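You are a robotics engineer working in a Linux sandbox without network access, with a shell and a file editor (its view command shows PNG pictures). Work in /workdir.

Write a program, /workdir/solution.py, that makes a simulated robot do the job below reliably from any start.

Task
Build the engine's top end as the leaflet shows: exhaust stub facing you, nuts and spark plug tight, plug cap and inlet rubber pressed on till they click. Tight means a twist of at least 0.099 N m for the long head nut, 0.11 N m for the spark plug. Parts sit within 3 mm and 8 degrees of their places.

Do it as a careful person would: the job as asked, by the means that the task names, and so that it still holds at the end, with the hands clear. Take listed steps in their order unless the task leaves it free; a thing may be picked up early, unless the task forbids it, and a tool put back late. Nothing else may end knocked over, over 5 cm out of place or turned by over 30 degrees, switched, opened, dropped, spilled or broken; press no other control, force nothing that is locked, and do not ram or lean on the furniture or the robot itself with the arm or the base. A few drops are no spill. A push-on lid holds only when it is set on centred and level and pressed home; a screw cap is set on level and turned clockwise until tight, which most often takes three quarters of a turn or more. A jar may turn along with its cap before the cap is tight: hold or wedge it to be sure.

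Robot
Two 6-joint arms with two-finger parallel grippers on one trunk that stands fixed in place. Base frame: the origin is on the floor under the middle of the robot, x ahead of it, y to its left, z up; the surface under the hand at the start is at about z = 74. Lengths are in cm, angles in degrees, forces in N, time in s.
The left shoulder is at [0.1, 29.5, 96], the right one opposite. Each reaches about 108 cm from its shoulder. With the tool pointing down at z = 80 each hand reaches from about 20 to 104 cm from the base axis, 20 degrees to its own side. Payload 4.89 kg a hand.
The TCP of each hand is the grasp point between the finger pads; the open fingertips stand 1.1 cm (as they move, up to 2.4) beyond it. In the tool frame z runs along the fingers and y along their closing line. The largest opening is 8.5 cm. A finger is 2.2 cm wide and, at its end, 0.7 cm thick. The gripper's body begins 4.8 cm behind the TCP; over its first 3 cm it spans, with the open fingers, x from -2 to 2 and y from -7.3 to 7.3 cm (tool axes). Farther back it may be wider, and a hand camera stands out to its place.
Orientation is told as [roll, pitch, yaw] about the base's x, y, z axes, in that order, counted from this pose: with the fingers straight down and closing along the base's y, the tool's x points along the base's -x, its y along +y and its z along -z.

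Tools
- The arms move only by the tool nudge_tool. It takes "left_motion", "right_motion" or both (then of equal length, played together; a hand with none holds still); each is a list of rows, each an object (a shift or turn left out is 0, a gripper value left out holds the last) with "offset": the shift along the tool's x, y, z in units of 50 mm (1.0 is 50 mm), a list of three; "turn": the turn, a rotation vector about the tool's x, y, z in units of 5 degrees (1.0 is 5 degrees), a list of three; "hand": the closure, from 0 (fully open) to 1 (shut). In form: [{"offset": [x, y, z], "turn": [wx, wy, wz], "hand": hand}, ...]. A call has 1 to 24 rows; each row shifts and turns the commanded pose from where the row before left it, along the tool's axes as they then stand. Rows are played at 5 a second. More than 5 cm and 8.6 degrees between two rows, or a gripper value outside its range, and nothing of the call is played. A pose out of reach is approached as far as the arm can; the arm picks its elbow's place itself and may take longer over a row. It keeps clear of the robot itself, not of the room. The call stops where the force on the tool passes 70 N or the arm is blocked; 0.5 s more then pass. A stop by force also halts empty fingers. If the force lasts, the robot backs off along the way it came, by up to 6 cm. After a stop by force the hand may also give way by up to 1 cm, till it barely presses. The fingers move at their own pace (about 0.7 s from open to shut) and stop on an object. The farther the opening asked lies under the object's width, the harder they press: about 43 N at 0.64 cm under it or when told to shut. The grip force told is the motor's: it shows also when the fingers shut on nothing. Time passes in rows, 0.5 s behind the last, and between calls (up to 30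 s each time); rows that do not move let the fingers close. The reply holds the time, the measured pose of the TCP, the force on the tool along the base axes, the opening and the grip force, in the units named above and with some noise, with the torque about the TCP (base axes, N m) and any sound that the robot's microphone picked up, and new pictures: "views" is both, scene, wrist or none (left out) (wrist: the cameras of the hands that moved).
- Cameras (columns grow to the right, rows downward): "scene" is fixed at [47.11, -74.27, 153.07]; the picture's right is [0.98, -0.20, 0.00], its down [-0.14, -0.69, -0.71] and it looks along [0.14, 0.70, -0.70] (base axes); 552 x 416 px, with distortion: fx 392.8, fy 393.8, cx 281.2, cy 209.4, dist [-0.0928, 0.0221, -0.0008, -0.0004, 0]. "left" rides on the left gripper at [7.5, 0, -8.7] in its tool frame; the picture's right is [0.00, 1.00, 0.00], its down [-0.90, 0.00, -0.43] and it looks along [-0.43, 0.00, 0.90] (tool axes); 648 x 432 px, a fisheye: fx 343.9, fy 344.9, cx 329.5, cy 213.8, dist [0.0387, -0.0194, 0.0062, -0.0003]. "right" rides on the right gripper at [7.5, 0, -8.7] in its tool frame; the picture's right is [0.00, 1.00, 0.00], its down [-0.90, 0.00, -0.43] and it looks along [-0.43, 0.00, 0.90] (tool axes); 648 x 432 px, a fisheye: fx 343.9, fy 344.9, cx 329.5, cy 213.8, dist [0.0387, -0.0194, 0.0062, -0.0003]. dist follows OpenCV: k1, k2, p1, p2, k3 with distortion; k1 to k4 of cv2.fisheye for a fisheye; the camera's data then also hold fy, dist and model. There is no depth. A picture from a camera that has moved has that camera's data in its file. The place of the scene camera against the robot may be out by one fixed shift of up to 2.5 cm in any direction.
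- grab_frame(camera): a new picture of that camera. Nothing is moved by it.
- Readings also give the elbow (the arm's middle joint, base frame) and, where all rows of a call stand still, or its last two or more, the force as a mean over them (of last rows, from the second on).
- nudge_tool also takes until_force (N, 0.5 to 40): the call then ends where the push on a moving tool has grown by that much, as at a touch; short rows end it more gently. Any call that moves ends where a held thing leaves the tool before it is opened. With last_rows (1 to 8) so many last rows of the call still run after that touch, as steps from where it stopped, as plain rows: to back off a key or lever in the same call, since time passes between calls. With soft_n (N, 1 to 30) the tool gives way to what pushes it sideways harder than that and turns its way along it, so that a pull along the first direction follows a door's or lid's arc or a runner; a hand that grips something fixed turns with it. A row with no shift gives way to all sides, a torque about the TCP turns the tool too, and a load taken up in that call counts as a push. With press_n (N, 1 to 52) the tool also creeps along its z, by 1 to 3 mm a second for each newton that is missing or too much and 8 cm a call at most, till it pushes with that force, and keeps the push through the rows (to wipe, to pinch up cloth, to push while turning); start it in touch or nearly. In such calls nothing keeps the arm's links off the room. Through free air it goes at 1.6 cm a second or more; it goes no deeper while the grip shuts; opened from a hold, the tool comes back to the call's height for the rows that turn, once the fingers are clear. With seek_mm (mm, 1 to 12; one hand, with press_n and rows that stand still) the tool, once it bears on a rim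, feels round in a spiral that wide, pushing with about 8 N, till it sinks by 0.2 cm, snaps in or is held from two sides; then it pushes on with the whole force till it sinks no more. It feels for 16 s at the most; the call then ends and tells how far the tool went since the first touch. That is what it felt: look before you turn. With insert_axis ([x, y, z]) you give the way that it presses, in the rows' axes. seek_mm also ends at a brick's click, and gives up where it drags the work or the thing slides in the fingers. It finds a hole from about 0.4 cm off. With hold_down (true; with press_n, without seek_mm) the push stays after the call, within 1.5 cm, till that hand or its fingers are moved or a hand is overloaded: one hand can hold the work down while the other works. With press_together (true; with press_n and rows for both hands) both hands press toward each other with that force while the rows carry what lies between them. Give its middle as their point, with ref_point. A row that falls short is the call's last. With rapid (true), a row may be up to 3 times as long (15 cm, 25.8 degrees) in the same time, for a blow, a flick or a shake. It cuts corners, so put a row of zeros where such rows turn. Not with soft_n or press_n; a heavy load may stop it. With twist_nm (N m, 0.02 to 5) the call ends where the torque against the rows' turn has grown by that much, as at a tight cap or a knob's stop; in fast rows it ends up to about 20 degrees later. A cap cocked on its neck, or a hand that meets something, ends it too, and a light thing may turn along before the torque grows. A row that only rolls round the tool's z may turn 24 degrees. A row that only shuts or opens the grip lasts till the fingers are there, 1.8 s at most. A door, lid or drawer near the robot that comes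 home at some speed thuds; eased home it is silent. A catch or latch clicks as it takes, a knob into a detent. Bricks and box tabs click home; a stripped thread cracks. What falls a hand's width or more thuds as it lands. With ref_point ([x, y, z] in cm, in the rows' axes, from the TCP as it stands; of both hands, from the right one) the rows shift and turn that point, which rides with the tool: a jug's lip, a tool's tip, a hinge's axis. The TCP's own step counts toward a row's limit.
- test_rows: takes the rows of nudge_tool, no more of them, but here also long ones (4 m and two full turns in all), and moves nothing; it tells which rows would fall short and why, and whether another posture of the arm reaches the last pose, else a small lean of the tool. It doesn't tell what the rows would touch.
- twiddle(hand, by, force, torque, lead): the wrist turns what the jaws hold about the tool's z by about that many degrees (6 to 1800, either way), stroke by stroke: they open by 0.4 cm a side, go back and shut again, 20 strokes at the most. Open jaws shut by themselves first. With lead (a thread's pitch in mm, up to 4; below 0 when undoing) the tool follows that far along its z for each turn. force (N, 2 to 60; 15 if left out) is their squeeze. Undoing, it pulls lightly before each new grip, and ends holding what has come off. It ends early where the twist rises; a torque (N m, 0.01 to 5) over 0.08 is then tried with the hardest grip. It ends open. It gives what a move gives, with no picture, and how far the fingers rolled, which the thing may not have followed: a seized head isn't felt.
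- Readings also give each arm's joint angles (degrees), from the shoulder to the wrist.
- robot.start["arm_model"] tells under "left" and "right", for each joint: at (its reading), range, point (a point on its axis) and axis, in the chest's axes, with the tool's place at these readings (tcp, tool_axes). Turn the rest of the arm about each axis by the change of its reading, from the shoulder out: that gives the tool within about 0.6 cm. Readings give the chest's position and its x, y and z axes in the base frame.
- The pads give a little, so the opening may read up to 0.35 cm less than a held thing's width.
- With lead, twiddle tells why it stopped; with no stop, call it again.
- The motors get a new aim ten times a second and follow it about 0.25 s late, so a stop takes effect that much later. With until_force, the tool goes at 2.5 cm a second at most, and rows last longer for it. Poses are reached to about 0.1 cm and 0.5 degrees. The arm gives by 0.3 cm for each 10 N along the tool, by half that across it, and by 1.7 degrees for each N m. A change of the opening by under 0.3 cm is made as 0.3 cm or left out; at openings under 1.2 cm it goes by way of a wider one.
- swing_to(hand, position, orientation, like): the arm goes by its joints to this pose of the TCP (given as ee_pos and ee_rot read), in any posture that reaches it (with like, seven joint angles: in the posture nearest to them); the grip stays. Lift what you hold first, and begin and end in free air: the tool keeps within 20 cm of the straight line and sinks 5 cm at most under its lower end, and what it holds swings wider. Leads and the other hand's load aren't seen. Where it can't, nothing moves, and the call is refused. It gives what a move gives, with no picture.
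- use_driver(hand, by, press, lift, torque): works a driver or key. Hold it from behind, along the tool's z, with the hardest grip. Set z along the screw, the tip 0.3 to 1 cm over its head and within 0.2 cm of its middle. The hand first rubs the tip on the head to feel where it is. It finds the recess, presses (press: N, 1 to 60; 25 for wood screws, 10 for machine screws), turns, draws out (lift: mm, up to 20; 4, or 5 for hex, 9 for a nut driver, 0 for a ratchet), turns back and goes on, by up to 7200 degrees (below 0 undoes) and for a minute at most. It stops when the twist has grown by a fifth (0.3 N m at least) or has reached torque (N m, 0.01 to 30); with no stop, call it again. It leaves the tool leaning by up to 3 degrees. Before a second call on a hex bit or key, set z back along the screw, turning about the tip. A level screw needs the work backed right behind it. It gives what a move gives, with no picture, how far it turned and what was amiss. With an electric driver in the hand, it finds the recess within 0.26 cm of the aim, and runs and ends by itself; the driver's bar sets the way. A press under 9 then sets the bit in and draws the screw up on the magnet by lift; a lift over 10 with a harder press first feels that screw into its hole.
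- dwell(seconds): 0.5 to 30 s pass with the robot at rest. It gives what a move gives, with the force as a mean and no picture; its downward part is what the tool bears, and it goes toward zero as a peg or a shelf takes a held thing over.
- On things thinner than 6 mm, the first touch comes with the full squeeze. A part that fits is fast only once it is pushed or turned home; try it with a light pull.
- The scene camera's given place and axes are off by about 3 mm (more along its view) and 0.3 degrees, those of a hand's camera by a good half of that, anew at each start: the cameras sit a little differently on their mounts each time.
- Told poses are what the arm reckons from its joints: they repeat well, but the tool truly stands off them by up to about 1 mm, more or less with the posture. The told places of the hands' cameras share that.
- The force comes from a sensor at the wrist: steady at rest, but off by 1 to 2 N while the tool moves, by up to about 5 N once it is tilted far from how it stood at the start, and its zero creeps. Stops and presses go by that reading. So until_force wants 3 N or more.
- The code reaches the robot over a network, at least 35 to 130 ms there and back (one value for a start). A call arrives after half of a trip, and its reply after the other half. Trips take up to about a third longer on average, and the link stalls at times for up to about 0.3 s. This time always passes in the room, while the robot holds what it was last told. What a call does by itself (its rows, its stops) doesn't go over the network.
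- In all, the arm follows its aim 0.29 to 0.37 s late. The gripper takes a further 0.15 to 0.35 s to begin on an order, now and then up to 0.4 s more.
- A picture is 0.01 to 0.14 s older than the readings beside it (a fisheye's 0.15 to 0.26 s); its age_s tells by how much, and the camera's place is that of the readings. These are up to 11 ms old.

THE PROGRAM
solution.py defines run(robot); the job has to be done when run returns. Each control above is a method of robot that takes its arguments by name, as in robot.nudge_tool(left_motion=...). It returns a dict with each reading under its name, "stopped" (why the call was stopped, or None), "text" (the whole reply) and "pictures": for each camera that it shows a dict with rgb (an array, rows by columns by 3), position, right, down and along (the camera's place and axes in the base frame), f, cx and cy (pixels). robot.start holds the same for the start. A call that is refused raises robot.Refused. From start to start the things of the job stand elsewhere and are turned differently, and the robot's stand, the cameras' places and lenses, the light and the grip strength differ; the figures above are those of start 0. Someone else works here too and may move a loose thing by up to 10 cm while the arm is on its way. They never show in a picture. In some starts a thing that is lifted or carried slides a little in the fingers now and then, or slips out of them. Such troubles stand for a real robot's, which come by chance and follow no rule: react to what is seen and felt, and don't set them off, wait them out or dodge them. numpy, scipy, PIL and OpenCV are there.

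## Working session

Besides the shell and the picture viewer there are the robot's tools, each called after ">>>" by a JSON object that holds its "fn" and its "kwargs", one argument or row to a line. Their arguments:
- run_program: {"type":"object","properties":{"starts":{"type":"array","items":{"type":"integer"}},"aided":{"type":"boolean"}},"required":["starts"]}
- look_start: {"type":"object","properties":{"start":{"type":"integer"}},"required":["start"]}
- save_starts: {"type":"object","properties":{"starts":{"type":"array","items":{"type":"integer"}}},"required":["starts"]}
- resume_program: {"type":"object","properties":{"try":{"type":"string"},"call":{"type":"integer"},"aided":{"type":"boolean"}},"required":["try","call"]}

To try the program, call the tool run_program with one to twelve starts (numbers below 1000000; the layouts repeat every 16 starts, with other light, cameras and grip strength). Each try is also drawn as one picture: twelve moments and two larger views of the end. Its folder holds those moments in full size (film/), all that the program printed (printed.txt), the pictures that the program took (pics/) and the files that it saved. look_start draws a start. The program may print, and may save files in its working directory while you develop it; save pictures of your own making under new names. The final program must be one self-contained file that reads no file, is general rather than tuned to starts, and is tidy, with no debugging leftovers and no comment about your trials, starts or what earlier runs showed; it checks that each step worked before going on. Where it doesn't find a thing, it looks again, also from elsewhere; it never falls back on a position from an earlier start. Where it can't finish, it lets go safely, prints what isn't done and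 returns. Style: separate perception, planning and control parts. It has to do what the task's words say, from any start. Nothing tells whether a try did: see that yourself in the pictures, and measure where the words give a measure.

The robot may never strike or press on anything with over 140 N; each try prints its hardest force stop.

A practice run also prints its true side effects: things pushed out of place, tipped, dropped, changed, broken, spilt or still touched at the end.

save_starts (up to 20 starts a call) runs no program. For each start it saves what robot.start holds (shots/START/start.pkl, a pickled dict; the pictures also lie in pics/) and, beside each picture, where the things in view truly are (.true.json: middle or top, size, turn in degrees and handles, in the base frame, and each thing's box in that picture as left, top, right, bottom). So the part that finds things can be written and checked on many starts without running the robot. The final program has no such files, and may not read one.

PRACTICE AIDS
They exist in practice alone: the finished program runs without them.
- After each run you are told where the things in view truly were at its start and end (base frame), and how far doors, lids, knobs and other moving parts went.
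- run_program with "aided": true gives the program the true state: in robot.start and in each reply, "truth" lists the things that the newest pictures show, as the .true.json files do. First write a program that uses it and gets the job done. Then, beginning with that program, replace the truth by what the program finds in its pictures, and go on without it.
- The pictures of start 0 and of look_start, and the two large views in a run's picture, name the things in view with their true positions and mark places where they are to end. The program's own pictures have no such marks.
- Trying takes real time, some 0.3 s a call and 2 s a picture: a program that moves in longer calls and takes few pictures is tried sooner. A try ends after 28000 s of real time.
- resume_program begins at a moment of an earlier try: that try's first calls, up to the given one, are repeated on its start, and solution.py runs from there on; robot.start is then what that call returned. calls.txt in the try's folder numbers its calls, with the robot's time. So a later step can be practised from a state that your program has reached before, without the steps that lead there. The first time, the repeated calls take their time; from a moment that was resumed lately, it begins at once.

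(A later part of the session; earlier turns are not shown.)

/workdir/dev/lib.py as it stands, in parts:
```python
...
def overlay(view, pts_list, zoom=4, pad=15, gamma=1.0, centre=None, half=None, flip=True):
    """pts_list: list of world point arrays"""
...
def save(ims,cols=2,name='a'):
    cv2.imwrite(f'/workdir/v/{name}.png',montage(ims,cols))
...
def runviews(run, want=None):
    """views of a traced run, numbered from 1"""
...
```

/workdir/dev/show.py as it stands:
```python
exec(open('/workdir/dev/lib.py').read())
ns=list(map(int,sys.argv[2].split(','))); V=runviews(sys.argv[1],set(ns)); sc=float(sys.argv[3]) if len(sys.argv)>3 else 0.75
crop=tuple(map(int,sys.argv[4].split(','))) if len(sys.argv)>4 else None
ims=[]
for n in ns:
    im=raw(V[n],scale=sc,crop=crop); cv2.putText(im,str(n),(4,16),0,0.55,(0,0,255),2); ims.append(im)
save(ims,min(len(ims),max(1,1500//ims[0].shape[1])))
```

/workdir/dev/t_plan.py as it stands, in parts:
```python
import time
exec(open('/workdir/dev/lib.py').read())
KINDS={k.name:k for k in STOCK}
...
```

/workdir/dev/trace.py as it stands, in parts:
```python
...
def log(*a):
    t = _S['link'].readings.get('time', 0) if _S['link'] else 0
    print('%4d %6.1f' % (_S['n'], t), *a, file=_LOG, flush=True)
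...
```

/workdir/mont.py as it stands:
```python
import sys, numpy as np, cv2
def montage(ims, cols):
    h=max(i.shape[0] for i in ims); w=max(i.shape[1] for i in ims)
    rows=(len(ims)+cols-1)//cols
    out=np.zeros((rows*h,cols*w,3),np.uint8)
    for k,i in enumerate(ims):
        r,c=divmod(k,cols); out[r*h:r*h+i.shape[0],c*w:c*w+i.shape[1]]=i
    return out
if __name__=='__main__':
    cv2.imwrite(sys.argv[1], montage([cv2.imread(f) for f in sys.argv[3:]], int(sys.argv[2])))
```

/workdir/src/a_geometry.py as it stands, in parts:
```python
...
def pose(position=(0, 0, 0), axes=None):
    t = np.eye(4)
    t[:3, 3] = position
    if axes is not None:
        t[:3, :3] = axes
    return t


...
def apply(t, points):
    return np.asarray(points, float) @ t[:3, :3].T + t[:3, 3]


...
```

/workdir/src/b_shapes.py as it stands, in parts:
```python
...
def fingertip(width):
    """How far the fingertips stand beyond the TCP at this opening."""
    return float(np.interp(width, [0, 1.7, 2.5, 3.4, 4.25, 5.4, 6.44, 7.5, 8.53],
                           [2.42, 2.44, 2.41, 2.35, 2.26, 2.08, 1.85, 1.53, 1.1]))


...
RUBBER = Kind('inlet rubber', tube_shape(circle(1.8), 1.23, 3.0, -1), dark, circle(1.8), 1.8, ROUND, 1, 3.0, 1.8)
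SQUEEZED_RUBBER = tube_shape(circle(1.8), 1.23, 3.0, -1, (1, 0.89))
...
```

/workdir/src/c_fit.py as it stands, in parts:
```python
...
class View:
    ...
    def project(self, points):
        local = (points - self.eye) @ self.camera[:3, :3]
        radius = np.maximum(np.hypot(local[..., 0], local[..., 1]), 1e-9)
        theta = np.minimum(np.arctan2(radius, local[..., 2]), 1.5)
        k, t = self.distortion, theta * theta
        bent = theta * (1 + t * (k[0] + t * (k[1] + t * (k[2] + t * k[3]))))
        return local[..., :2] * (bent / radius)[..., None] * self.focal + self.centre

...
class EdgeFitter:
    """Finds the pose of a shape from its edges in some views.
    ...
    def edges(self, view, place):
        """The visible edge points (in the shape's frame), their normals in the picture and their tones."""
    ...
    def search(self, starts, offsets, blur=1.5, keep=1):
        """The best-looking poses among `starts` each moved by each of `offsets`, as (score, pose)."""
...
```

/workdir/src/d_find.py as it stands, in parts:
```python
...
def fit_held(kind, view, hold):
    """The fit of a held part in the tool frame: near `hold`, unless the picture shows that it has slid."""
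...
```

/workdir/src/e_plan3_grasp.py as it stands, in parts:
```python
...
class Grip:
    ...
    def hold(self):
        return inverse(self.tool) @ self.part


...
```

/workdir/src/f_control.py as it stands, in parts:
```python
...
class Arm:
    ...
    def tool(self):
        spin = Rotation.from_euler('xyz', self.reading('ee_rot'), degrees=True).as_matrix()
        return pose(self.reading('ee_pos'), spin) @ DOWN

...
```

```bash
cd /workdir
L(){ sed -n "$2" runs/021_start$1/log.txt | cut -c1-${3:-190}; }; L 32 199,217p; echo; L 34 331,349p; echo; L 41 188,206p
```

```text
 272  545.4 detect washer v[56, 57]: [ 67.44 -27.72  75.8 ] c0.48 s0.97; [ 74.29 -11.56  75.8 ] c0.18 s0.50; [ 74.29 -11.56  75.8 ] c0.09 s0.50
 272  545.4 plan right cost 1.04 lean 14 open 3.0 direct True
 273  554.3    . r 9  [ 67.41 -28.25  83.7 ] w 3.0 g 0.1 F [ 0.5 -0.4  0.8] Tz 0.03 
 275  555.4 again v58 s0.91/0.97 d[-0.    0.01 -0.  ]
 277  558.8    . r 7 {'until_force': 5} [ 67.47 -28.24  77.9 ] w 3.0 g 0.1 F [ 0.6 -0.1  0.2] Tz 0.03 
 278  560.7    . r 2  [ 67.46 -28.24  77.9 ] w 1.56 g 37.7 F [0.6 0.  0.2] Tz 0.04 
 282  564.7 held v59 s0.85 n70 d[-0.16 -0.    0.53] a4.8
 285  572.3 held v60 s0.72 n70 d[-0.01  0.   -0.  ] a0.0
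 285  572.3 engine v60 s0.72 n530 d[ 0.01 -0.12  0.  ] y-0.09
 286  573.8 aimed lean 19 err [-0.04  0.01 -0.01]
 287  576.3    . r 8 {'until_force': 4} [66.58  5.21 99.83] w 1.56 g 37.7 F [-0.5  0.2  1.2] Tz -0.02 stopped in row 8 (right hand): TOUCH
 288  577.2    . r 1 {'until_force': 6} [66.58  5.21 99.83] w 1.56 g 37.4 F [-1.4 -0.3  6.6] Tz -0.02 
 289  578.0    . r 1 {'until_force': 6} [66.58  5.2  99.83] w 1.56 g 37.8 F [-1.8 -0.5 10.2] Tz -0.01 
 290  578.9    . r 1 {'until_force': 6} [66.6   5.21 99.72] w 1.56 g 38.1 F [-2.   0.  13.8] Tz -0.02 
 290  578.9 lowered [-0.01  0.06 23.01]
 291  580.9    . r 2  [66.6   5.2  99.72] w 2.47 g 0.1 F [-0.7  0.3  0.9] Tz -0.02 
 294  583.6 engine v61 s0.77 n610 d[-0.02 -0.11  0.  ] y-0.02
 294  583.6 ON v61 washer s0.45 n96 off[0.02 0.1  1.24] lean0.0
 294  583.6 ==== washer (2.9, -2.9)

 475 1065.9 plan right cost 1.08 lean 14 open 3.0 direct True
 476 1077.3    . r 21  [ 76.3  -33.16  83.04] w 8.52 g 0.1 F [-0.4 -0.7  0.9] Tz -0.02 
 479 1082.0    . r 12  [ 71.9  -38.    84.74] w 8.52 g 0.1 F [-0.2  0.5 -0.6] Tz 0.01 
 481 1083.1 detect washer v[116, 117]: [ 71.12 -35.83  75.78] c0.48 s0.82
 481 1083.1 plan right cost 1.03 lean 14 open 3.0 direct True
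 482 1093.0    . r 16  [ 71.33 -35.36  83.68] w 3.04 g 0.1 F [-0.3  0.3 -0.1] Tz 0.02 
 484 1094.1 again v118 s0.92/0.82 d[ 0.04  0.01 -0.  ]
 488 1100.0    . r 7 {'until_force': 5} [ 71.3  -35.3   77.87] w 3.04 g 0.0 F [-0.1  0.8  0.4] Tz 0.04 
 489 1101.6    . r 2  [ 71.3  -35.31  77.87] w 1.56 g 37.7 F [-0.3  1.1  0.4] Tz 0.04 
 493 1105.8 held v119 s0.84 n72 d[-0.67  0.01  0.92] a24.0
 497 1116.9 held v120 s0.65 n72 d[-0.01  0.   -0.  ] a0.0
 497 1116.9 engine v120 s0.84 n165 d[ 0.02  0.04 -0.  ] y0.20
 501 1121.9 aimed lean 38 err [-0.01 -0.04  0.03]
 502 1124.3    . r 8 {'until_force': 4} [77.27  4.4  99.73] w 1.56 g 37.7 F [ 0.5 -0.1  0.1] Tz 0.09 
 502 1124.3 lowered [-0.02 -0.05 22.8 ]
 503 1125.8    . r 2  [77.28  4.4  99.73] w 2.48 g 0.1 F [ 0.2 -0.5  0.1] Tz 0.07 
 506 1128.7 engine v121 s0.88 n322 d[ 0.02  0.04 -0.  ] y0.22
 506 1128.7 ON v121 washer s0.34 n96 off[ 0.07  0.01 -0.01] lean0.1
 506 1128.7 ==== washer (-2.9, -2.9)

 258  538.2    . r 15  [ 67.54 -23.75  85.17] w 8.5 g 0.1 F [-0.4  0.4 -0.5] Tz -0.01 
 260  539.3 detect washer v[55, 56]: [ 66.01 -21.98  75.77] c0.47 s0.97; [ 79.65 -11.2   74.88] c0.19 s0.50; [ 56.68 -36.17  75.  ] c0.08 s0.25
 260  539.3 plan right cost 0.81 lean 0 open 3.0 direct True
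 261  551.7    . r 8  [ 66.06 -21.99  83.49] w 3.04 g 0.1 F [-0.8 -0.3  0.3] Tz -0.01 
 263  552.8 again v57 s0.95/0.97 d[-0.02 -0.02 -0.  ]
 265  556.3    . r 7 {'until_force': 5} [ 66.05 -21.98  77.66] w 3.04 g 0.0 F [-0.5 -0.3  0.8] Tz 0.01 
 266  558.0    . r 2  [ 66.05 -21.99  77.67] w 1.56 g 32.9 F [-0.7 -0.7  0.8] Tz 0.01 
 270  562.1 held v58 s0.79 n68 d[ 0.03 -0.    0.  ] a0.3
 273  569.9 held v59 s0.67 n70 d[-0.85  0.01  0.94] a13.5
 273  569.9 engine v59 s0.81 n671 d[ 0.02  0.1  -0.01] y-0.02
 276  574.0 held v60 s0.71 n71 d[-0.   -0.01  0.  ] a0.1
 276  574.0 engine v60 s0.80 n603 d[ 0.    0.09 -0.  ] y-0.14
 278  576.7 aimed lean 13 err [-0.02 -0.03 -0.02]
 279  579.0    . r 8 {'until_force': 4} [71.64  6.07 99.94] w 1.56 g 32.4 F [-0.5  0.6  0.6] Tz -0.01 
 279  579.0 lowered [ 0.02  0.   22.89]
 280  580.5    . r 2  [71.65  6.07 99.94] w 2.46 g 0.1 F [-0.1 -0.1 -0.1] Tz -0.01 
 283  583.3 engine v61 s0.79 n695 d[ 0.04  0.13 -0.  ] y-0.01
 283  583.3 ON v61 washer s0.67 n87 off[-0.01  0.19  0.18] lean0.9
 283  583.3 ==== washer (2.9, -2.9)
```

```bash
cd /workdir && python3 dev/show.py 021_start32 59,60,61 1.5 200,100,520,400
```

```text
(no output)
```

View /workdir/v/a.png

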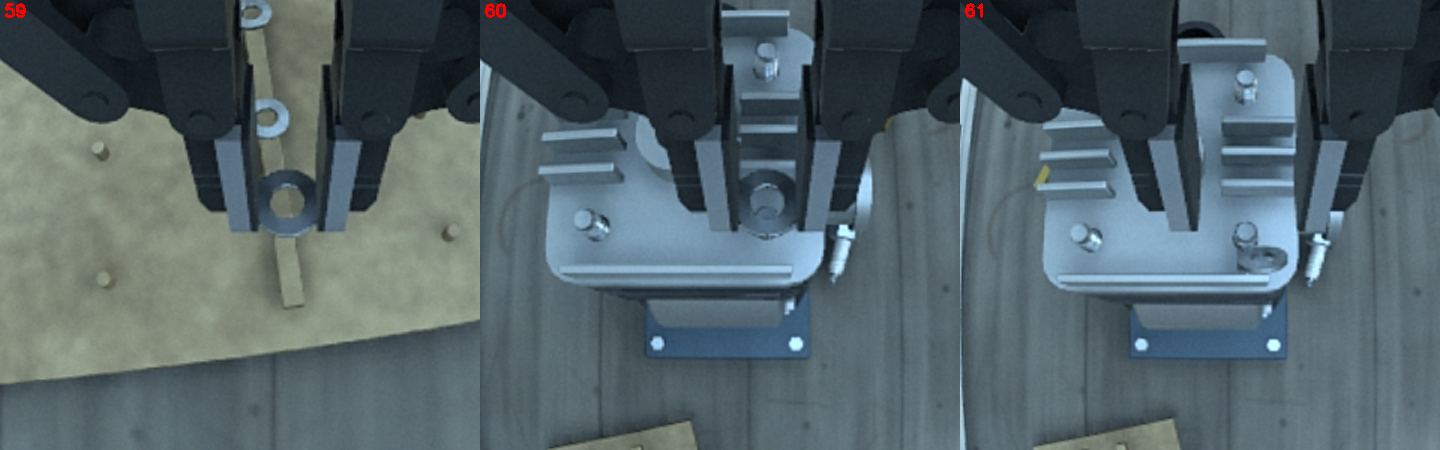

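```bash
cd /workdir && grep -h -A12 "==== washer" runs/021_start*/log.txt | grep -c . ; for s in 32 34 35 38 39 40 41 42 44 47; do echo -n "$s: "; awk '/====/{k=$4" "$5} /held v/{ if (k ~ /washer/) printf "%s %s %s|", $4,$5,substr($0,index($0,"d[")) } END{print ""}' runs/021_start$s/log.txt | sed 's/  */ /g; s/-0\. /0 /g; s/ 0\. / 0 /g'; done
cat > dev/t_held.py <<'E'
exec(open('/workdir/dev/lib.py').read())
ims=[]
for spec in sys.argv[1:]:
    s,n=spec.split(':'); n=int(n); v=runviews('021_start'+s if len(s)<4 else s,{n})[n]; kind,hold=v.load
    f=EdgeFitter(SQUEEZED_RUBBER if kind is RUBBER else kind.shape,[v],kind.tint,riding=True); r=fit_held(kind,v,hold)
    print(spec,kind.name,'hold',hold[:3,3],hold[:3,2],'tip',fingertip(v.width),'fit',r.pose[:3,3],r.pose[:3,2],round(r.support,2))
    pts=[apply(v.tool@p,f.edges(v,p)[0]) for p in (hold,r.pose)]
    ims.append(overlay(v,pts,int(max(2,min(6,360//(np.ptp(v.project(np.vstack(pts)),axis=0).max()+24)))),pad=12,gamma=0.7))
save(ims,4)
E
python3 dev/t_held.py 32:59 34:119 41:58 41:59
```

```text
559
32: v59 s0.85 d[-0.16 0 0.53] a4.8|v60 s0.72 d[-0.01 0 0 ] a0.0|v65 s0.82 d[0 -0.01 0 ] a0.1|v66 s0.79 d[0.02 0.01 0 ] a0.0|v71 s0.80 d[0.13 0 0. ] a0.1|v72 s0.63 d[ 0.02 0 0 ] a0.0|v77 s0.85 d[ 0.15 0 0 ] a0.2|v78 s0.76 d[ 0.01 0 0 ] a0.1|
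34: v107 s0.76 d[ 0.06 0 0 ] a0.1|v108 s0.68 d[0.01 0.01 0 ] a0.1|v113 s0.88 d[-0.04 -0.01 0 ] a0.1|v114 s0.93 d[0 0 0.] a0.5|v119 s0.84 d[-0.67 0.01 0.92] a24.0|v120 s0.65 d[-0.01 0 0 ] a0.0|v125 s0.89 d[0.03 0 0. ] a0.2|v126 s0.93 d[0 0 0.] a0.4|
35: v59 s0.79 d[ 0 -0.01 0 ] a0.3|v60 s0.60 d[0 -0.01 0 ] a0.1|v65 s0.66 d[-0.08 -0.01 0 ] a0.0|v66 s0.66 d[-0.01 0 0 ] a0.0|v71 s0.79 d[-0.06 -0.01 0 ] a0.0|v72 s0.71 d[ 0.01 0.01 0 ] a0.1|v77 s0.71 d[-0.11 -0.01 0 ] a0.0|v78 s0.64 d[ 0.02 0.01 0 ] a0.1|
38: v70 s0.69 d[-0.91 0 1.23] a11.5|v71 s0.40 d[ 0.88 0 -1.58] a24.2|v75 s0.66 d[0.04 0 0. ] a0.1|v76 s0.48 d[-0.02 -0.01 0 ] a0.0|v81 s0.90 d[-0.02 -0.01 0 ] a0.4|v82 s0.79 d[ 0.01 0 0 ] a0.5|v87 s0.93 d[-0.02 0 0 ] a0.5|v88 s0.92 d[ 0.01 0 0 ] a0.1|v93 s0.93 d[-0.01 0 0 ] a0.7|v94 s0.81 d[ 0.01 0 0 ] a0.5|
39: v58 s0.76 d[ 0.02 0 0 ] a0.1|v59 s0.72 d[-0.01 0 0 ] a0.1|v64 s0.79 d[ 0.16 0 0 ] a0.1|v65 s0.64 d[0 -0.02 0 ] a0.0|v70 s0.73 d[ 0.03 0 0 ] a0.1|v71 s0.86 d[-0.03 -0.02 0 ] a0.1|v76 s0.88 d[0.02 0 0. ] a0.6|v77 s0.92 d[ 0 -0.01 0 ] a0.5|
40: v65 s0.78 d[0.02 0 0. ] a0.1|v66 s0.62 d[ 0.01 -0.01 0 ] a0.3|v71 s0.93 d[0 0 0.] a0.2|v72 s0.93 d[0 0 0.] a0.1|v77 s0.75 d[-0.08 0 0 ] a0.1|v78 s0.51 d[ 0.01 0 0 ] a0.2|v83 s0.93 d[-0.02 0 0 ] a0.3|v84 s0.93 d[-0.06 0 0 ] a0.1|
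41: v58 s0.79 d[ 0.03 0 0 ] a0.3|v59 s0.67 d[-0.85 0.01 0.94] a13.5|v60 s0.71 d[0 -0.01 0 ] a0.1|v65 s0.88 d[ 0.02 0 0 ] a0.5|v66 s0.89 d[ 0 0 0.] a0.5|v71 s0.81 d[-0.03 0 0 ] a0.2|v72 s0.60 d[0.01 0.01 0 ] a0.1|v77 s0.93 d[-0.01 0 0 ] a0.5|v78 s0.93 d[0 0 0.] a0.4|
42: v59 s0.82 d[0.02 0 0. ] a0.0|v60 s0.71 d[0.01 0.01 0 ] a0.0|v65 s0.93 d[-0.03 0 0 ] a0.4|v66 s0.78 d[ 0 0 0.] a0.3|v71 s0.74 d[0.01 0 0. ] a0.0|v72 s0.76 d[-0.19 0.01 0.26] a17.7|v73 s0.71 d[ 0.01 -0.01 0 ] a0.0|v78 s0.93 d[ 0.03 0 0 ] a0.4|v79 s0.86 d[ 0 0 0.] a0.4|
44: v59 s0.77 d[-0.56 0 0.71] a7.7|v60 s0.85 d[-0.03 0 0 ] a0.3|v65 s0.93 d[-0.01 0 0. ] a0.4|v66 s0.93 d[-0.01 0 0 ] a0.3|v71 s0.78 d[-0.02 -0.01 0 ] a0.2|v72 s0.61 d[0.05 0.01 0 ] a0.1|v77 s0.93 d[0 0 0.] a0.4|v78 s0.93 d[ 0 0 0.] a0.3|
47: v63 s0.82 d[ 0 0 0.] a0.0|v64 s0.58 d[0 0.01 0 ] a0.1|v69 s0.89 d[ 0.01 0 0 ] a0.6|v70 s0.86 d[0 -0.01 0 ] a0.5|v75 s0.67 d[ 0 -0.01 0 ] a0.0|v76 s0.64 d[ 0.03 0 0 ] a0.0|v81 s0.93 d[-0.01 0 0. ] a0.6|v82 s0.93 d[0 0 0.] a0.5|
32:59 washer hold [-0.02  -0.     2.265] [ 0.242  0.    -0.97 ] tip 2.438823529411765 fit [-0.182 -0.001  2.796] [ 0.322  0.    -0.947] 0.85
34:119 washer hold [-0.023  0.     2.252] [ 0.242 -0.    -0.97 ] tip 2.438823529411765 fit [-0.693  0.01   3.17 ] [ 0.615  0.    -0.788] 0.84
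41:58 washer hold [-0.007 -0.     1.996] [ 0. -0. -1.] tip 2.438823529411765 fit [ 0.021 -0.005  1.996] [-0.004 -0.    -1.   ] 0.79
41:59 washer hold [ 0.021 -0.005  1.996] [-0.004 -0.    -1.   ] tip 2.438823529411765 fit [-0.826  0.004  2.935] [ 0.229 -0.    -0.973] 0.67
```

View /workdir/v/a.png

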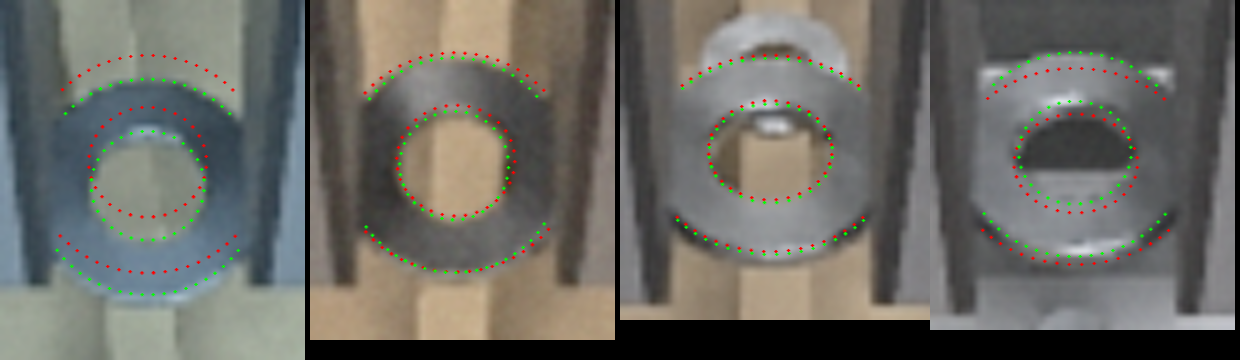

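```bash
cd /workdir && python3 - <<'E'
import glob,re,numpy as np
for f in sorted(glob.glob('runs/021_start*/log.txt')):
    k='';out=[]
    for l in open(f):
        if '====' in l: k=' '.join(l.split()[3:5]).split('(')[0].strip()
        m=re.search(r'held v(\d+) s([\d.]+) n\d+ d\[(.*?)\] a([\d.]+)',l)
        if m and k!='washer':
            d=np.array(m[3].split(),float)
            if np.linalg.norm(d)>0.16 or float(m[4])>3 or float(m[2])<0.5: out.append(f'{k} v{m[1]} s{m[2]} {d[0]:.2f},{d[2]:.2f} a{m[4]}')
        if 'SETBACK' in l and ('slipped' in l or 'left the tool' in l): out.append(f'**{k} DROP@{l.split()[0]}')
    print(f[14:16],' | '.join(out))
E
```

```text
32 spark plug v114 s0.64 -0.15,0.32 a1.4
34 inlet rubber v15 s0.70 0.13,-0.12 a0.9 | spark plug v159 s0.56 -0.09,1.11 a25.2 | spark plug v174 s0.46 -0.02,0.00 a0.2 | spark plug v175 s0.43 -0.01,0.00 a0.2
35 spark plug v111 s0.69 -1.06,1.08 a0.9 | spark plug v112 s0.45 -0.03,-0.00 a0.1 | spark plug v113 s0.37 -0.01,-0.00 a0.1 | spark plug v114 s0.39 0.05,0.00 a0.3 | spark plug v118 s0.60 -1.18,1.13 a2.7 | spark plug v119 s0.42 0.00,-0.00 a0.1
36 **green gasket DROP@183
38 **inlet rubber DROP@51 | dowel v35 s0.84 0.04,0.26 a1.0 | **head DROP@292 | **head nut DROP@538 | spark plug v131 s0.62 -0.96,1.07 a1.3 | spark plug v132 s0.35 -0.03,-0.00 a0.3
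39 head nut v104 s0.86 0.15,-0.27 a0.6
40 head v59 s0.90 0.00,0.41 a0.9 | head nut v89 s0.49 0.06,-0.00 a0.1 | **head nut DROP@417 | head nut v99 s0.74 0.70,0.84 a23.6
41 **head nut DROP@385 | **head nut DROP@545 | spark plug v132 s0.63 -1.24,0.52 a5.3 | spark plug v133 s0.49 1.40,-0.64 a6.9 | plug cap v141 s0.90 -0.44,0.50 a4.9
42 dowel v27 s0.72 0.11,0.17 a1.0 | head v53 s0.90 0.00,0.35 a0.2 | **head nut DROP@513
44 spark plug v111 s0.58 -0.22,1.64 a19.9
45 inlet rubber v14 s0.68 0.26,-0.13 a1.8 | inlet rubber v15 s0.53 1.21,-0.50 a15.1 | **green gasket DROP@181
47 **dowel DROP@122 | **head nut DROP@468 | head nut v104 s0.76 0.54,1.23 a24.4
```

```bash
cd /workdir && D(){ echo "-- $1 @$2"; awk -v a=$(($2-$3)) -v b=$(($2+$4)) '$1>=a && $1<=b' runs/021_start$1/log.txt | grep -v detect | sed 's/  */ /g; s/the commanded pose is now the measured one//; s/Tz [-0-9.]*//' | cut -c1-170; }; D 36 183 9 2; D 45 181 9 2;  D 38 51 7 0; D 38 292 8 0; D 38 538 8 0; D 40 417 8 0; D 41 385 7 0; D 41 545 7 0; D 42 513 8 0; D 47 122 8 0; D 47 468 8 0
```

```text
-- 36 @183
 174 391.8 again v37 s0.98/0.98 d[-0.05 0.03 -0. ]
 177 396.8 . l 7 {'until_force': 5} [80.73 20.31 77.87] w 3.64 g 0.1 F [ 0. -0.2 0.2]  
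 178 398.3 . l 2 [80.72 20.31 77.87] w 2.24 g 42.3 F [ 0.2 -0.3 0.3]  
 182 402.3 held v38 s0.82 n204 d[-0.04 0. 0. ] a0.2
 183 405.9 . l 18 [ 76.46 15.18 104.16] w 0.0 g 30.5 F [-0.1 0. -0.2]  heard: thud | stopped in row 8 (left hand): the held thing left the tool; 
 183 405.9 SETBACK the left arm did not get through (stopped in row 8 (left hand): the held thing left the tool; )
 183 405.9 route [[6.0, 47.0, 68.0, 115.0, 90.0, 11.0], [12.0, 33.0, 53.0, 86.0, 90.0, 12.0], [22.0, 45.0, 45.0, 90.0, 90.0, 22.0]] target [ 74.49 -0.32 101.93] z[-0. -0.
 184 407.0 plan left cost 0.09 lean 0 open 3.6 direct True
 185 411.2 . l 10 [74.26 18.55 89.77] w 8.53 g 0.2 F [ 0.2 -0.2 0.5]  
-- 45 @181
 175 389.8 . l 7 {'until_force': 5} [93.63 23.22 77.83] w 3.67 g 0.0 F [0.4 0. 0.3]  
 176 391.6 . l 2 [93.63 23.22 77.84] w 2.25 g 44.0 F [0.1 0. 0.7]  
 180 395.9 held v36 s0.84 n205 d[-0. -0. 0.] a0.5
 181 398.8 . l 24 [90.8 23.88 97.12] w 0.0 g 35.6 F [ 0.2 0.4 -0.4]  stopped in row 6 (left hand): the held thing left the tool; 
 181 398.8 SETBACK the left arm did not get through (stopped in row 6 (left hand): the held thing left the tool; )
 181 398.8 route [[4.0, 69.0, 25.0, 94.0, 90.0, 25.0], [3.0, 51.0, 21.0, 72.0, 90.0, 24.0], [18.0, 55.0, 27.0, 82.0, 90.0, 108.0]] target [ 81.07 3.08 101.85] z[-0. -0.01
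 182 400.0 plan left cost 0.47 lean 0 open 3.6 direct True
 183 404.0 . l 10 [89.71 20.98 89.94] w 8.53 g 0.1 F [0.5 0.9 0.2]  
-- 38 @51
 44 104.4 . r 2 [ 72.19 -31.71 78.37] w 3.29 g 1.6 F [-0.3 -0.4 -0.8]  stopped in row 2 (right hand): the held thing left the tool; 
 48 108.4 held v14 s0.50 n204 d[-0.01 0. -0. ] a0.3
 51 116.2 SETBACK the inlet rubber slipped out
-- 38 @292
 287 613.0 . l 7 {'until_force': 5} [54.59 12.2 77.73] w 4.2 g 0.1 F [-1. -0.1 0.1]  
 288 615.3 . l 2 [54.65 12.28 77.75] w 2.8 g 35.3 F [-1.4 -0.2 0. ]  
 290 618.0 . l 6 [54.63 12.26 83.52] w 0.0 g 26.6 F [-0.6 -0.6 -0.2]  stopped in row 6 (left hand): the held thing left the tool; 
 292 619.1 SETBACK the head slipped out
-- 38 @538
 530 1200.6 again v105 s0.92/0.74 d[ 0.05 0.16 -0. ]
 532 1204.1 . l 7 {'until_force': 5} [48.36 -3.87 76.77] w 2.83 g 0.1 F [-0.6 0.7 -0.2]  
 533 1205.8 . l 2 [48.36 -3.87 76.77] w 1.47 g 35.5 F [-0.3 0.8 -0.4]  
 537 1210.2 held v106 s0.94 n149 d[0.05 0. 0. ] a0.4
 538 1216.2 . l 24 [ 56.84 -4.13 100.29] w 0.0 g 28.8 F [-0.2 1.1 -1.4]  heard: thud | stopped in row 21 (left hand): the held thing left the tool; 
 538 1216.2 SETBACK the left arm did not get through (stopped in row 21 (left hand): the held thing left the tool; )
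 538 1216.2 route [[21.0, 28.0, 118.0, 156.0, 62.0, -69.0], [12.0, 17.0, 98.0, 135.0, 32.0, 113.0], [5.0, 33.0, 85.0, 126.0, 31.0, 99.0]] target [ 72.38 2.29 102.53] z[-0
-- 40 @417
 409 858.0 again v88 s0.83/0.82 d[ 0. 0. -0.]
 411 861.6 . r 7 {'until_force': 5} [ 56.07 -36.53 77.7 ] w 2.79 g 0.1 F [-0.3 1. -1.1]  
 412 863.4 . r 2 [ 56.07 -36.53 77.69] w 1.47 g 35.9 F [ 0.2 0.9 -1.2]  
 416 867.4 held v89 s0.49 n150 d[ 0.06 0. -0. ] a0.1
 417 871.4 . r 24 [ 64.86 -20.16 91.9 ] w 0.0 g 29.3 F [-0.7 1.4 -3.4]  heard: thud | stopped in row 11 (right hand): the held thing left the tool; 
 417 871.4 SETBACK the right arm did not get through (stopped in row 11 (right hand): the held thing left the tool; )
 417 871.4 route [[-15.0, 18.0, 141.0, 187.0, 78.0, -22.0], [6.0, 21.0, 92.0, 123.0, 31.0, 103.0], [10.0, 36.0, 83.0, 134.0, 31.0, 109.0]] target [ 71.61 3.65 102.56] z[-
-- 41 @385
 378 800.2 again v82 s0.92/0.91 d[-0.01 0.02 -0. ]
 380 803.7 . r 7 {'until_force': 5} [ 91.45 -39.68 76.75] w 2.81 g 0.2 F [-0.3 -3.3 2. ]  
 381 805.3 . r 2 [ 91.45 -39.68 76.74] w 1.48 g 32.8 F [-0.6 -3.1 1.9]  
 383 808.1 . r 6 [ 91.44 -39.69 82.45] w 0.0 g 25.1 F [-0.5 -3.6 1.5]  stopped in row 6 (right hand): the held thing left the tool; 
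 385 809.2 SETBACK the head nut slipped out
-- 41 @545
 538 1244.9 again v107 s0.94/0.79 d[-0.01 0.02 0. ]
 540 1248.5 . r 7 {'until_force': 5} [60.23 -8.32 76.78] w 2.85 g 0.1 F [-0.5 -0.3 -0.3]  
 541 1250.0 . r 2 [60.23 -8.33 76.77] w 1.48 g 32.6 F [-0.2 -0.1 -0.3]  
 543 1252.9 . r 6 [60.21 -8.34 82.59] w 0.0 g 26.5 F [-0.3 -0.6 -1.5]  stopped in row 6 (right hand): the held thing left the tool; 
 545 1254.0 SETBACK the head nut slipped out
-- 42 @513
 505 1172.6 again v97 s0.96/0.88 d[0.03 0.06 0. ]
 507 1176.0 . l 7 {'until_force': 5} [ 63.49 -12.47 76.82] w 2.85 g 0.0 F [ 0.9 -1.7 -0.8]  
 508 1177.4 . l 2 [ 63.49 -12.47 76.83] w 1.48 g 30.5 F [ 0.6 -1.9 -0.5]  
 512 1181.4 held v98 s0.91 n149 d[0.01 0.01 0. ] a0.4
 513 1186.7 . l 24 [ 69.35 -8.4 103.43] w 0.0 g 24.8 F [ 2. -1.4 2.5]  heard: thud | stopped in row 18 (left hand): the held thing left the tool; 
 513 1186.7 SETBACK the left arm did not get through (stopped in row 18 (left hand): the held thing left the tool; )
 513 1186.7 route [[40.0, 48.0, 81.0, 149.0, 112.0, 46.0], [40.0, 41.0, 79.0, 141.0, 112.0, 46.0], [9.0, 29.0, 69.0, 112.0, 31.0, 107.0], [-0.0, 37.0, 77.0, 112.0, 30.0, 
-- 47 @122
 114 250.4 again v27 s0.84/0.72 d[-0.03 0. -0. ]
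 116 254.0 . r 7 {'until_force': 5} [58.76 10.73 76.92] w 2.56 g 0.1 F [ 0. -2.5 -1.9]  
 117 255.7 . r 2 [58.76 10.72 76.91] w 1.12 g 34.7 F [-0.3 -2.6 -2. ]  
 121 259.7 held v28 s0.79 n58 d[-0.03 0. -0. ] a0.2
 122 266.1 . r 24 [63.65 7.86 99.57] w 0.0 g 28.5 F [-0.7 0. -0.1]  heard: thud | stopped in row 24 (right hand): the held thing left the tool; 
 122 266.1 SETBACK the right arm did not get through (stopped in row 24 (right hand): the held thing left the tool; )
 122 266.1 route [[42.0, 46.0, 76.0, 123.0, 114.0, -93.0], [21.0, 31.0, 60.0, 93.0, 66.0, 97.0], [14.0, 46.0, 46.0, 91.0, 66.0, 88.0]] target [ 77.65 -0.75 102.61] z[-0.1
-- 47 @468
 461 1013.6 . r 7 {'until_force': 5} [ 74.83 -43.18 77.71] w 2.88 g 0.1 F [0.2 2.3 2.4]  
 462 1015.3 . r 2 [ 74.82 -43.19 77.71] w 1.47 g 34.6 F [0.3 2.2 1.9]  
 466 1019.5 held v94 s0.64 n149 d[ 0.04 -0.01 0. ] a0.2
 468 1027.1 . r 16 [ 80.41 -10.31 104.07] w 0.0 g 28.6 F [-1.3 3.4 1.2]  heard: thud | stopped in row 4 (right hand): the held thing left the tool; 
 468 1027.1 SETBACK the right arm did not get through (stopped in row 4 (right hand): the held thing left the tool; )
 468 1027.1 route [[-20.0, 48.0, 68.0, 92.0, 71.0, -143.0], [4.0, 35.0, 68.0, 111.0, 30.0, 99.0], [4.0, 39.0, 74.0, 121.0, 30.0, 99.0]] target [ 77.46 -2.18 102.62] z[ 0.
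```

```bash
cd /workdir && D(){ echo "-- $1 @$2"; awk -v a=$(($2-$3)) -v b=$(($2+$4)) '$1>=a && $1<=b' runs/021_start$1/log.txt | grep -E "$5" | sed 's/  */ /g; s/the commanded pose is now the measured one//; s/Tz [-0-9.]*//' | cut -c1-200; }; P="detect|SETB|plan|put down|===="; D 38 538 0 14 "$P"; D 40 417 0 90 "$P|ON|lowered|held|aimed"; D 42 513 0 14 "$P"; D 47 122 0 14 "$P"; D 47 468 0 90 "$P|ON|lowered|held|aimed"
```

```text
-- 38 @538
 538 1216.2 SETBACK the left arm did not get through (stopped in row 21 (left hand): the held thing left the tool; )
 539 1217.3 plan left cost 0.19 lean 15 open 2.8 direct True
 547 1241.2 detect head nut v[107, 108]: [59.13 -7.22 74.58] c0.69 s0.77 z-0.00
 547 1241.2 plan left cost 0.19 lean 30 open 2.8 direct True
-- 40 @417
 417 871.4 . r 24 [ 64.86 -20.16 91.9 ] w 0.0 g 29.3 F [-0.7 1.4 -3.4]  heard: thud | stopped in row 11 (right hand): the held thing left the tool; 
 417 871.4 SETBACK the right arm did not get through (stopped in row 11 (right hand): the held thing left the tool; )
 418 872.6 plan right cost 0.21 lean 15 open 2.8 direct True
 424 887.8 detect head nut v[90, 91]: [ 57.93 -12.07 74.65] c0.44 s0.86 z0.00
 430 898.3 detect head nut v[92, 93]: [ 57.92 -12.02 74.63] c0.53 s0.79 z-0.00
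 430 898.3 plan right cost 1.70 lean 30 open 2.8 direct True
 441 921.2 SETBACK the fingers met something on their way down
 441 921.2 plan right cost 0.20 lean 30 open 2.8 direct True
 448 939.1 detect head nut v[95, 96]: [ 88.89 -22.99 74.62] c0.70 s0.81 z-0.00
 448 939.1 plan right cost 0.18 lean 30 open 2.8 direct True
 459 961.0 held v98 s0.88 n150 d[-0.02 0. 0. ] a0.4
 463 971.8 held v99 s0.74 n80 d[ 0.7 -0. 0.84] a23.6
 466 977.2 held v100 s0.75 n72 d[-0. -0. 0.] a0.0
 469 980.2 held v101 s0.74 n72 d[-0. -0. 0.] a0.0
 473 985.1 aimed lean 36 err [ 0.01 -0.02 0.01]
 474 987.4 lowered [-0.04 -0.07 23.14]
 478 991.7 ON v102 head nut s0.43 n88 off[-0. -0.09 1.21] lean0.4
 484 1010.1 SETBACK the fingers missed the flats
 492 1028.2 SETBACK the fingers missed the flats
 500 1045.0 SETBACK the fingers missed the flats
-- 42 @513
 513 1186.7 SETBACK the left arm did not get through (stopped in row 18 (left hand): the held thing left the tool; )
 514 1187.7 plan right NONE
 521 1218.1 detect head nut v[99, 100]: [ 64.51 -15.72 74.65] c0.70 s0.86 z-0.00
 527 1228.4 detect head nut v[101, 102]: [ 64.5 -15.77 74.63] c0.62 s0.97 z-0.00
 527 1228.4 plan left cost 0.88 lean 30 open 2.2 direct True
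-- 47 @122
 122 266.1 SETBACK the right arm did not get through (stopped in row 24 (right hand): the held thing left the tool; )
 123 267.3 plan right cost 0.99 lean 24 open 2.5 direct True
 130 290.3 detect dowel v[29, 30]: [64.3 9.4 74.4] c0.26 s0.82 z-0.04; [49.55 14.13 74.89] c0.23 s0.67 z0.30; [79.62 19.1 76.43] c0.25 s0.62 z0.22
 130 290.3 plan right cost 1.37 lean 28 open 2.5 direct True
-- 47 @468
 468 1027.1 . r 16 [ 80.41 -10.31 104.07] w 0.0 g 28.6 F [-1.3 3.4 1.2]  heard: thud | stopped in row 4 (right hand): the held thing left the tool; 
 468 1027.1 SETBACK the right arm did not get through (stopped in row 4 (right hand): the held thing left the tool; )
 469 1028.2 plan right cost 0.25 lean 15 open 2.8 direct True
 475 1045.1 detect head nut v[95, 96]: [93.42 1.94 74.65] c0.76 s0.82 z0.00; [ 84.12 -19.85 75.67] c0.07 s0.61 z0.89; [ 69.43 -19.7 75.55] c0.06 s0.38 z0.00
 481 1059.4 detect head nut v[97, 98]: [93.53 2. 74.63] c0.72 s0.67 z-0.00; [80.25 18.59 75.55] c0.08 s0.46 z0.79; [85.69 17.26 75.5 ] c0.07 s0.39 z0.75
 481 1059.4 plan right cost 1.65 lean 24 open 4.4 direct False
 489 1076.2 plan left cost 0.27 lean 30 open 2.8 direct True
 495 1094.0 put down [68.17 21.28 74.63] z[-0.8 0.6 -0. ] y16
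 495 1094.0 plan left cost 0.27 lean 30 open 2.8 direct True
 503 1117.8 detect head nut v[100, 101]: [66.92 22.01 74.58] c0.71 s0.86 z-0.00
 503 1117.8 plan left cost 0.18 lean 30 open 2.8 direct True
 516 1142.7 held v103 s0.53 n160 d[-0.04 -0.03 -0. ] a0.6
 520 1153.2 held v104 s0.76 n71 d[0.54 0.01 1.23] a24.4
 523 1158.8 held v105 s0.66 n71 d[-0. -0. 0.] a0.0
 527 1163.7 aimed lean 35 err [-0.04 -0.02 0.02]
 528 1166.0 lowered [-0.06 0.01 22.91]
 532 1170.2 ON v106 head nut s0.33 n96 off[ 0.1 -0.11 0.51] lean0.4
 539 1185.3 SETBACK the fingers missed the flats
 548 1202.2 SETBACK the fingers missed the flats
 556 1217.8 SETBACK the fingers missed the flats
```

```bash
cd /workdir && D(){ echo "-- $1 @$2"; awk -v a=$(($2-$3)) -v b=$(($2+$4)) '$1>=a && $1<=b' runs/021_start$1/log.txt | grep -E "$5" | sed 's/  */ /g; s/the commanded pose is now the measured one//; s/Tz [-0-9.]*//' | cut -c1-230; }; grep -n -E "SETBACK|====|force" runs/021_start34/log.txt | grep -v until_force | cut -c1-200 | sed 's/  */ /g'; grep -i -E "passed|70 N|blocked|backs" runs/021_start34/log.txt | cut -c1-330; D 34 75 30 75 "detect dowel"
```

```text
24: 31 47.8 ==== inlet rubber (0.0, -9.82)
53: 69 151.2 ==== dowel (-2.9, 2.9)
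83: 109 230.3 ==== dowel (2.9, -2.9)
91: 122 261.0 SETBACK the dowel is not where it seemed to be
99: 136 298.6 SETBACK the dowel is not where it seemed to be
127: 181 421.4 SETBACK the dowel is not where it seemed to be
135: 193 450.4 SETBACK the dowel is not where it seemed to be
143: 205 481.7 SETBACK the dowel is not where it seemed to be
174: 255 612.1 SETBACK the dowel is not where it seemed to be
206: 299 714.6 ==== green gasket (0.0, 0.0)
226: 329 770.3 ==== barrel (0.0, 0.0)
248: 361 835.2 ==== copper gasket (0.0, 0.0)
268: 388 884.1 ==== head (0.0, 0.0)
288: 415 931.1 ==== washer (-2.9, 2.9)
309: 446 1008.0 ==== washer (2.9, -2.9)
330: 475 1065.9 ==== washer (2.9, 2.9)
349: 506 1128.7 ==== washer (-2.9, -2.9)
369: 535 1188.9 ==== head nut (-2.9, 2.9)
414: 592 1357.9 ==== head nut (2.9, -2.9)
458: 647 1516.9 ==== head nut (2.9, 2.9)
519: 721 1699.7 ==== head nut (-2.9, -2.9)
563: 781 1870.1 ==== spark plug (0.0, 0.0)
574: 801 1917.8 SETBACK the left arm has no free way
585: 821 1967.2 SETBACK the spark plug is not where it seemed to be
586: 822 1970.5 . l 19 [ 73.78 8.32 100.26] w 8.52 g 0.9 F [ 1.7 1.5 -0.5] Tz 0.01 stopped in row 12 (left hand): the force on the tool passed its limit at 101 N (the readings are from after th
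587: 822 1970.5 SETBACK the left arm did not get through (stopped in row 12 (left hand): the force on the tool passed its limit at 101 N (the readings are from after the stop); the commanded pose is n
642: 902 2182.4 ==== plug cap (0.0, 0.0)
  51  119.6 held v15 s0.70 n202 d[ 0.13  0.   -0.12] a0.9
 350  810.1 held v90 s0.70 n366 d[0.01 0.01 0.  ] a0.1
 822 1970.5    . l 19  [ 73.78   8.32 100.26] w 8.52 g 0.9 F [ 1.7  1.5 -0.5] Tz 0.01 stopped in row 12 (left hand): the force on the tool passed its limit at 101 N (the readings are from after the stop); the commanded pose is now the measured one
 822 1970.5 SETBACK the left arm did not get through (stopped in row 12 (left hand): the force on the tool passed its limit at 101 N (the readings are from after the stop); the commanded pose is now the measured one)
 878 2102.0 engine v177 s0.70 n829 d[ 0.06 -0.02 -0.01] y0.20
-- 34 @75
 75 166.1 detect dowel v[18, 19]: [ 88.77 -39.34 75.69] c0.44 s0.88 z1.00; [ 76.29 -25.14 75.35] c0.21 s0.66 z0.83
 116 248.2 detect dowel v[25, 26]: 
 122 261.0 detect dowel v[27, 28]: [67.09 -6.71 74.58] c0.12 s0.66 z-0.00
 130 285.5 detect dowel v[29, 30]: 
 136 298.6 detect dowel v[31, 32]: [83.38 41.22 75.15] c0.15 s0.63 z0.30
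```

```bash
cd /workdir && sed -n 563,600p runs/021_start34/log.txt | sed 's/  */ /g; s/the commanded pose is now the measured one//; s/Tz [-0-9.]*//' | cut -c1-330; python3 dev/show.py 021_start34 25,27,28,157,159,160,161,162 0.57
```

```text
 781 1870.1 ==== spark plug (0.0, 0.0)
 781 1870.1 plan left cost 1.08 lean 23 open 2.5 direct True
 783 1881.5 . l 22 [84.76 14.33 82.44] w 8.52 g 0.1 F [-0.5 1.9 -1.6]  
 787 1890.4 . l 2 [85.16 13.22 83.2 ] w 8.52 g 0.2 F [-0.6 1.5 -1.3]  
 789 1891.5 detect spark plug v[156, 157]: [85.57 9.07 75.01] c0.31 s0.70 z-0.00; [86.13 -8.9 75.05] c0.08 s0.16 z-0.00
 789 1891.5 plan left cost 0.99 lean 23 open 2.5 direct True
 790 1899.3 . l 24 [88.76 19.34 83.08] w 2.57 g 0.2 F [-0.8 1.3 -1.3]  
 794 1908.3 again v158 s0.60/0.70 d[-0.01 0.08 -0. ]
 796 1911.9 . l 7 {'until_force': 5} [86.89 10.49 77.12] w 2.57 g 0.1 F [-0.8 1.5 -0.6]  
 797 1913.7 . l 2 [86.89 10.5 77.13] w 1.12 g 38.1 F [-0.8 1.1 -0.7]  
 801 1917.8 held v159 s0.56 n63 d[-0.09 0. 1.11] a25.2
 801 1917.8 SETBACK the left arm has no free way
 804 1928.6 . l 11 {'until_force': 4} [86.91 10.49 77.12] w 1.12 g 37.9 F [-1.4 1.7 0.3]  stopped in row 11 (left hand): TOUCH
 805 1930.1 . l 2 [86.91 10.49 77.12] w 2.52 g 0.1 F [-1.3 1.6 -0.4]  
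 806 1931.9 put down [83.04 7.63 75.01] z[ 0.86 0.51 -0. ] y-136
 806 1931.9 plan left cost 0.96 lean 23 open 2.5 direct True
 807 1935.7 . l 7 [85.13 9.02 84.19] w 8.48 g 0.1 F [-0.5 -0.2 -0.8]  
 811 1946.1 . l 10 [86.51 11.1 83.93] w 8.48 g 0.1 F [-0.8 1.2 -0.4]  
 813 1947.2 detect spark plug v[160, 161]: 
 815 1954.9 . l 1 [85.46 17.27 87.34] w 8.48 g 0.2 F [-1. 1.2 -1.6]  
 819 1966.1 . l 14 [85.67 10.4 89.71] w 8.48 g 0.0 F [-0.2 0.3 -0.6]  
 821 1967.2 detect spark plug v[162, 163]: 
 821 1967.2 SETBACK the spark plug is not where it seemed to be
 822 1970.5 . l 19 [ 73.78 8.32 100.26] w 8.52 g 0.9 F [ 1.7 1.5 -0.5]  stopped in row 12 (left hand): the force on the tool passed its limit at 101 N (the readings are from after the stop); 
 822 1970.5 SETBACK the left arm did not get through (stopped in row 12 (left hand): the force on the tool passed its limit at 101 N (the readings are from after the stop); )
 822 1970.5 route [[10.0, 55.0, 45.0, 101.0, 82.0, 100.0], [13.0, 25.0, 68.0, 78.0, 76.0, 10.0]] target [ 60.98 9.27 107.57] z[-0.29 -0.18 -0.94] y177 at [ 73.78 8.32 100.26] z[-0.16 -0.17 -0.97] y-142 [12.6 39.7 55.5 88.6 78.5 49.8]
 823 1975.1 . l 18 [ 87.66 21.67 106.58] w 8.48 g 0.0 F [-0.5 1.9 -2.2]  
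 826 1981.0 . l 17 [ 81.91 39.51 106.56] w 8.48 g 0.0 F [-1. 1.6 -1.5]  
 829 1986.1 . l 14 [ 61.98 35.82 107.03] w 8.48 g 0.1 F [-0.1 0.7 -0.8]  
 833 1995.7 . r 19 [ 58.17 -15.25 107.52] w 8.52 g 0.0 F [ 0.1 -0.3 -0.9]  
 836 2000.7 . r 14 [ 86.16 -13.25 107.28] w 8.52 g 0.1 F [ 0.2 0.8 -1. ]  
 839 2005.4 . r 12 [ 80.25 -38.66 107.48] w 8.52 g 0.0 F [ 0.4 0.8 -0.8]  
 842 2011.2 . r 18 [ 61.79 -37.29 107.33] w 8.52 g 0.0 F [ 0. 0.5 -0.1]  
 844 2012.2 detect plug cap v[169, 170]: [ 69.8 -46.99 75.03] c0.72 s0.71 z0.00
 844 2012.2 detect spark plug v[169, 170]: [85.57 9.02 75.05] c0.61 s0.70 z0.00; [71.24 10.95 76.11] c0.12 s0.41 z0.41; [ 70.8 -11.82 75.83] c0.12 s0.28 z-0.00; [ 80.49 -10.39 75.83] c0.09 s0.23 z0.00
 844 2012.2 plan left cost 1.06 lean 23 open 2.5 direct True
 846 2028.0 . l 22 [84.81 14.35 82.4 ] w 8.48 g 0.0 F [-0.2 1.9 -1.6]  
 850 2037.0 . l 2 [85.15 13.24 83.24] w 8.48 g 0.1 F [-0.7 1.3 -0.4]  
```

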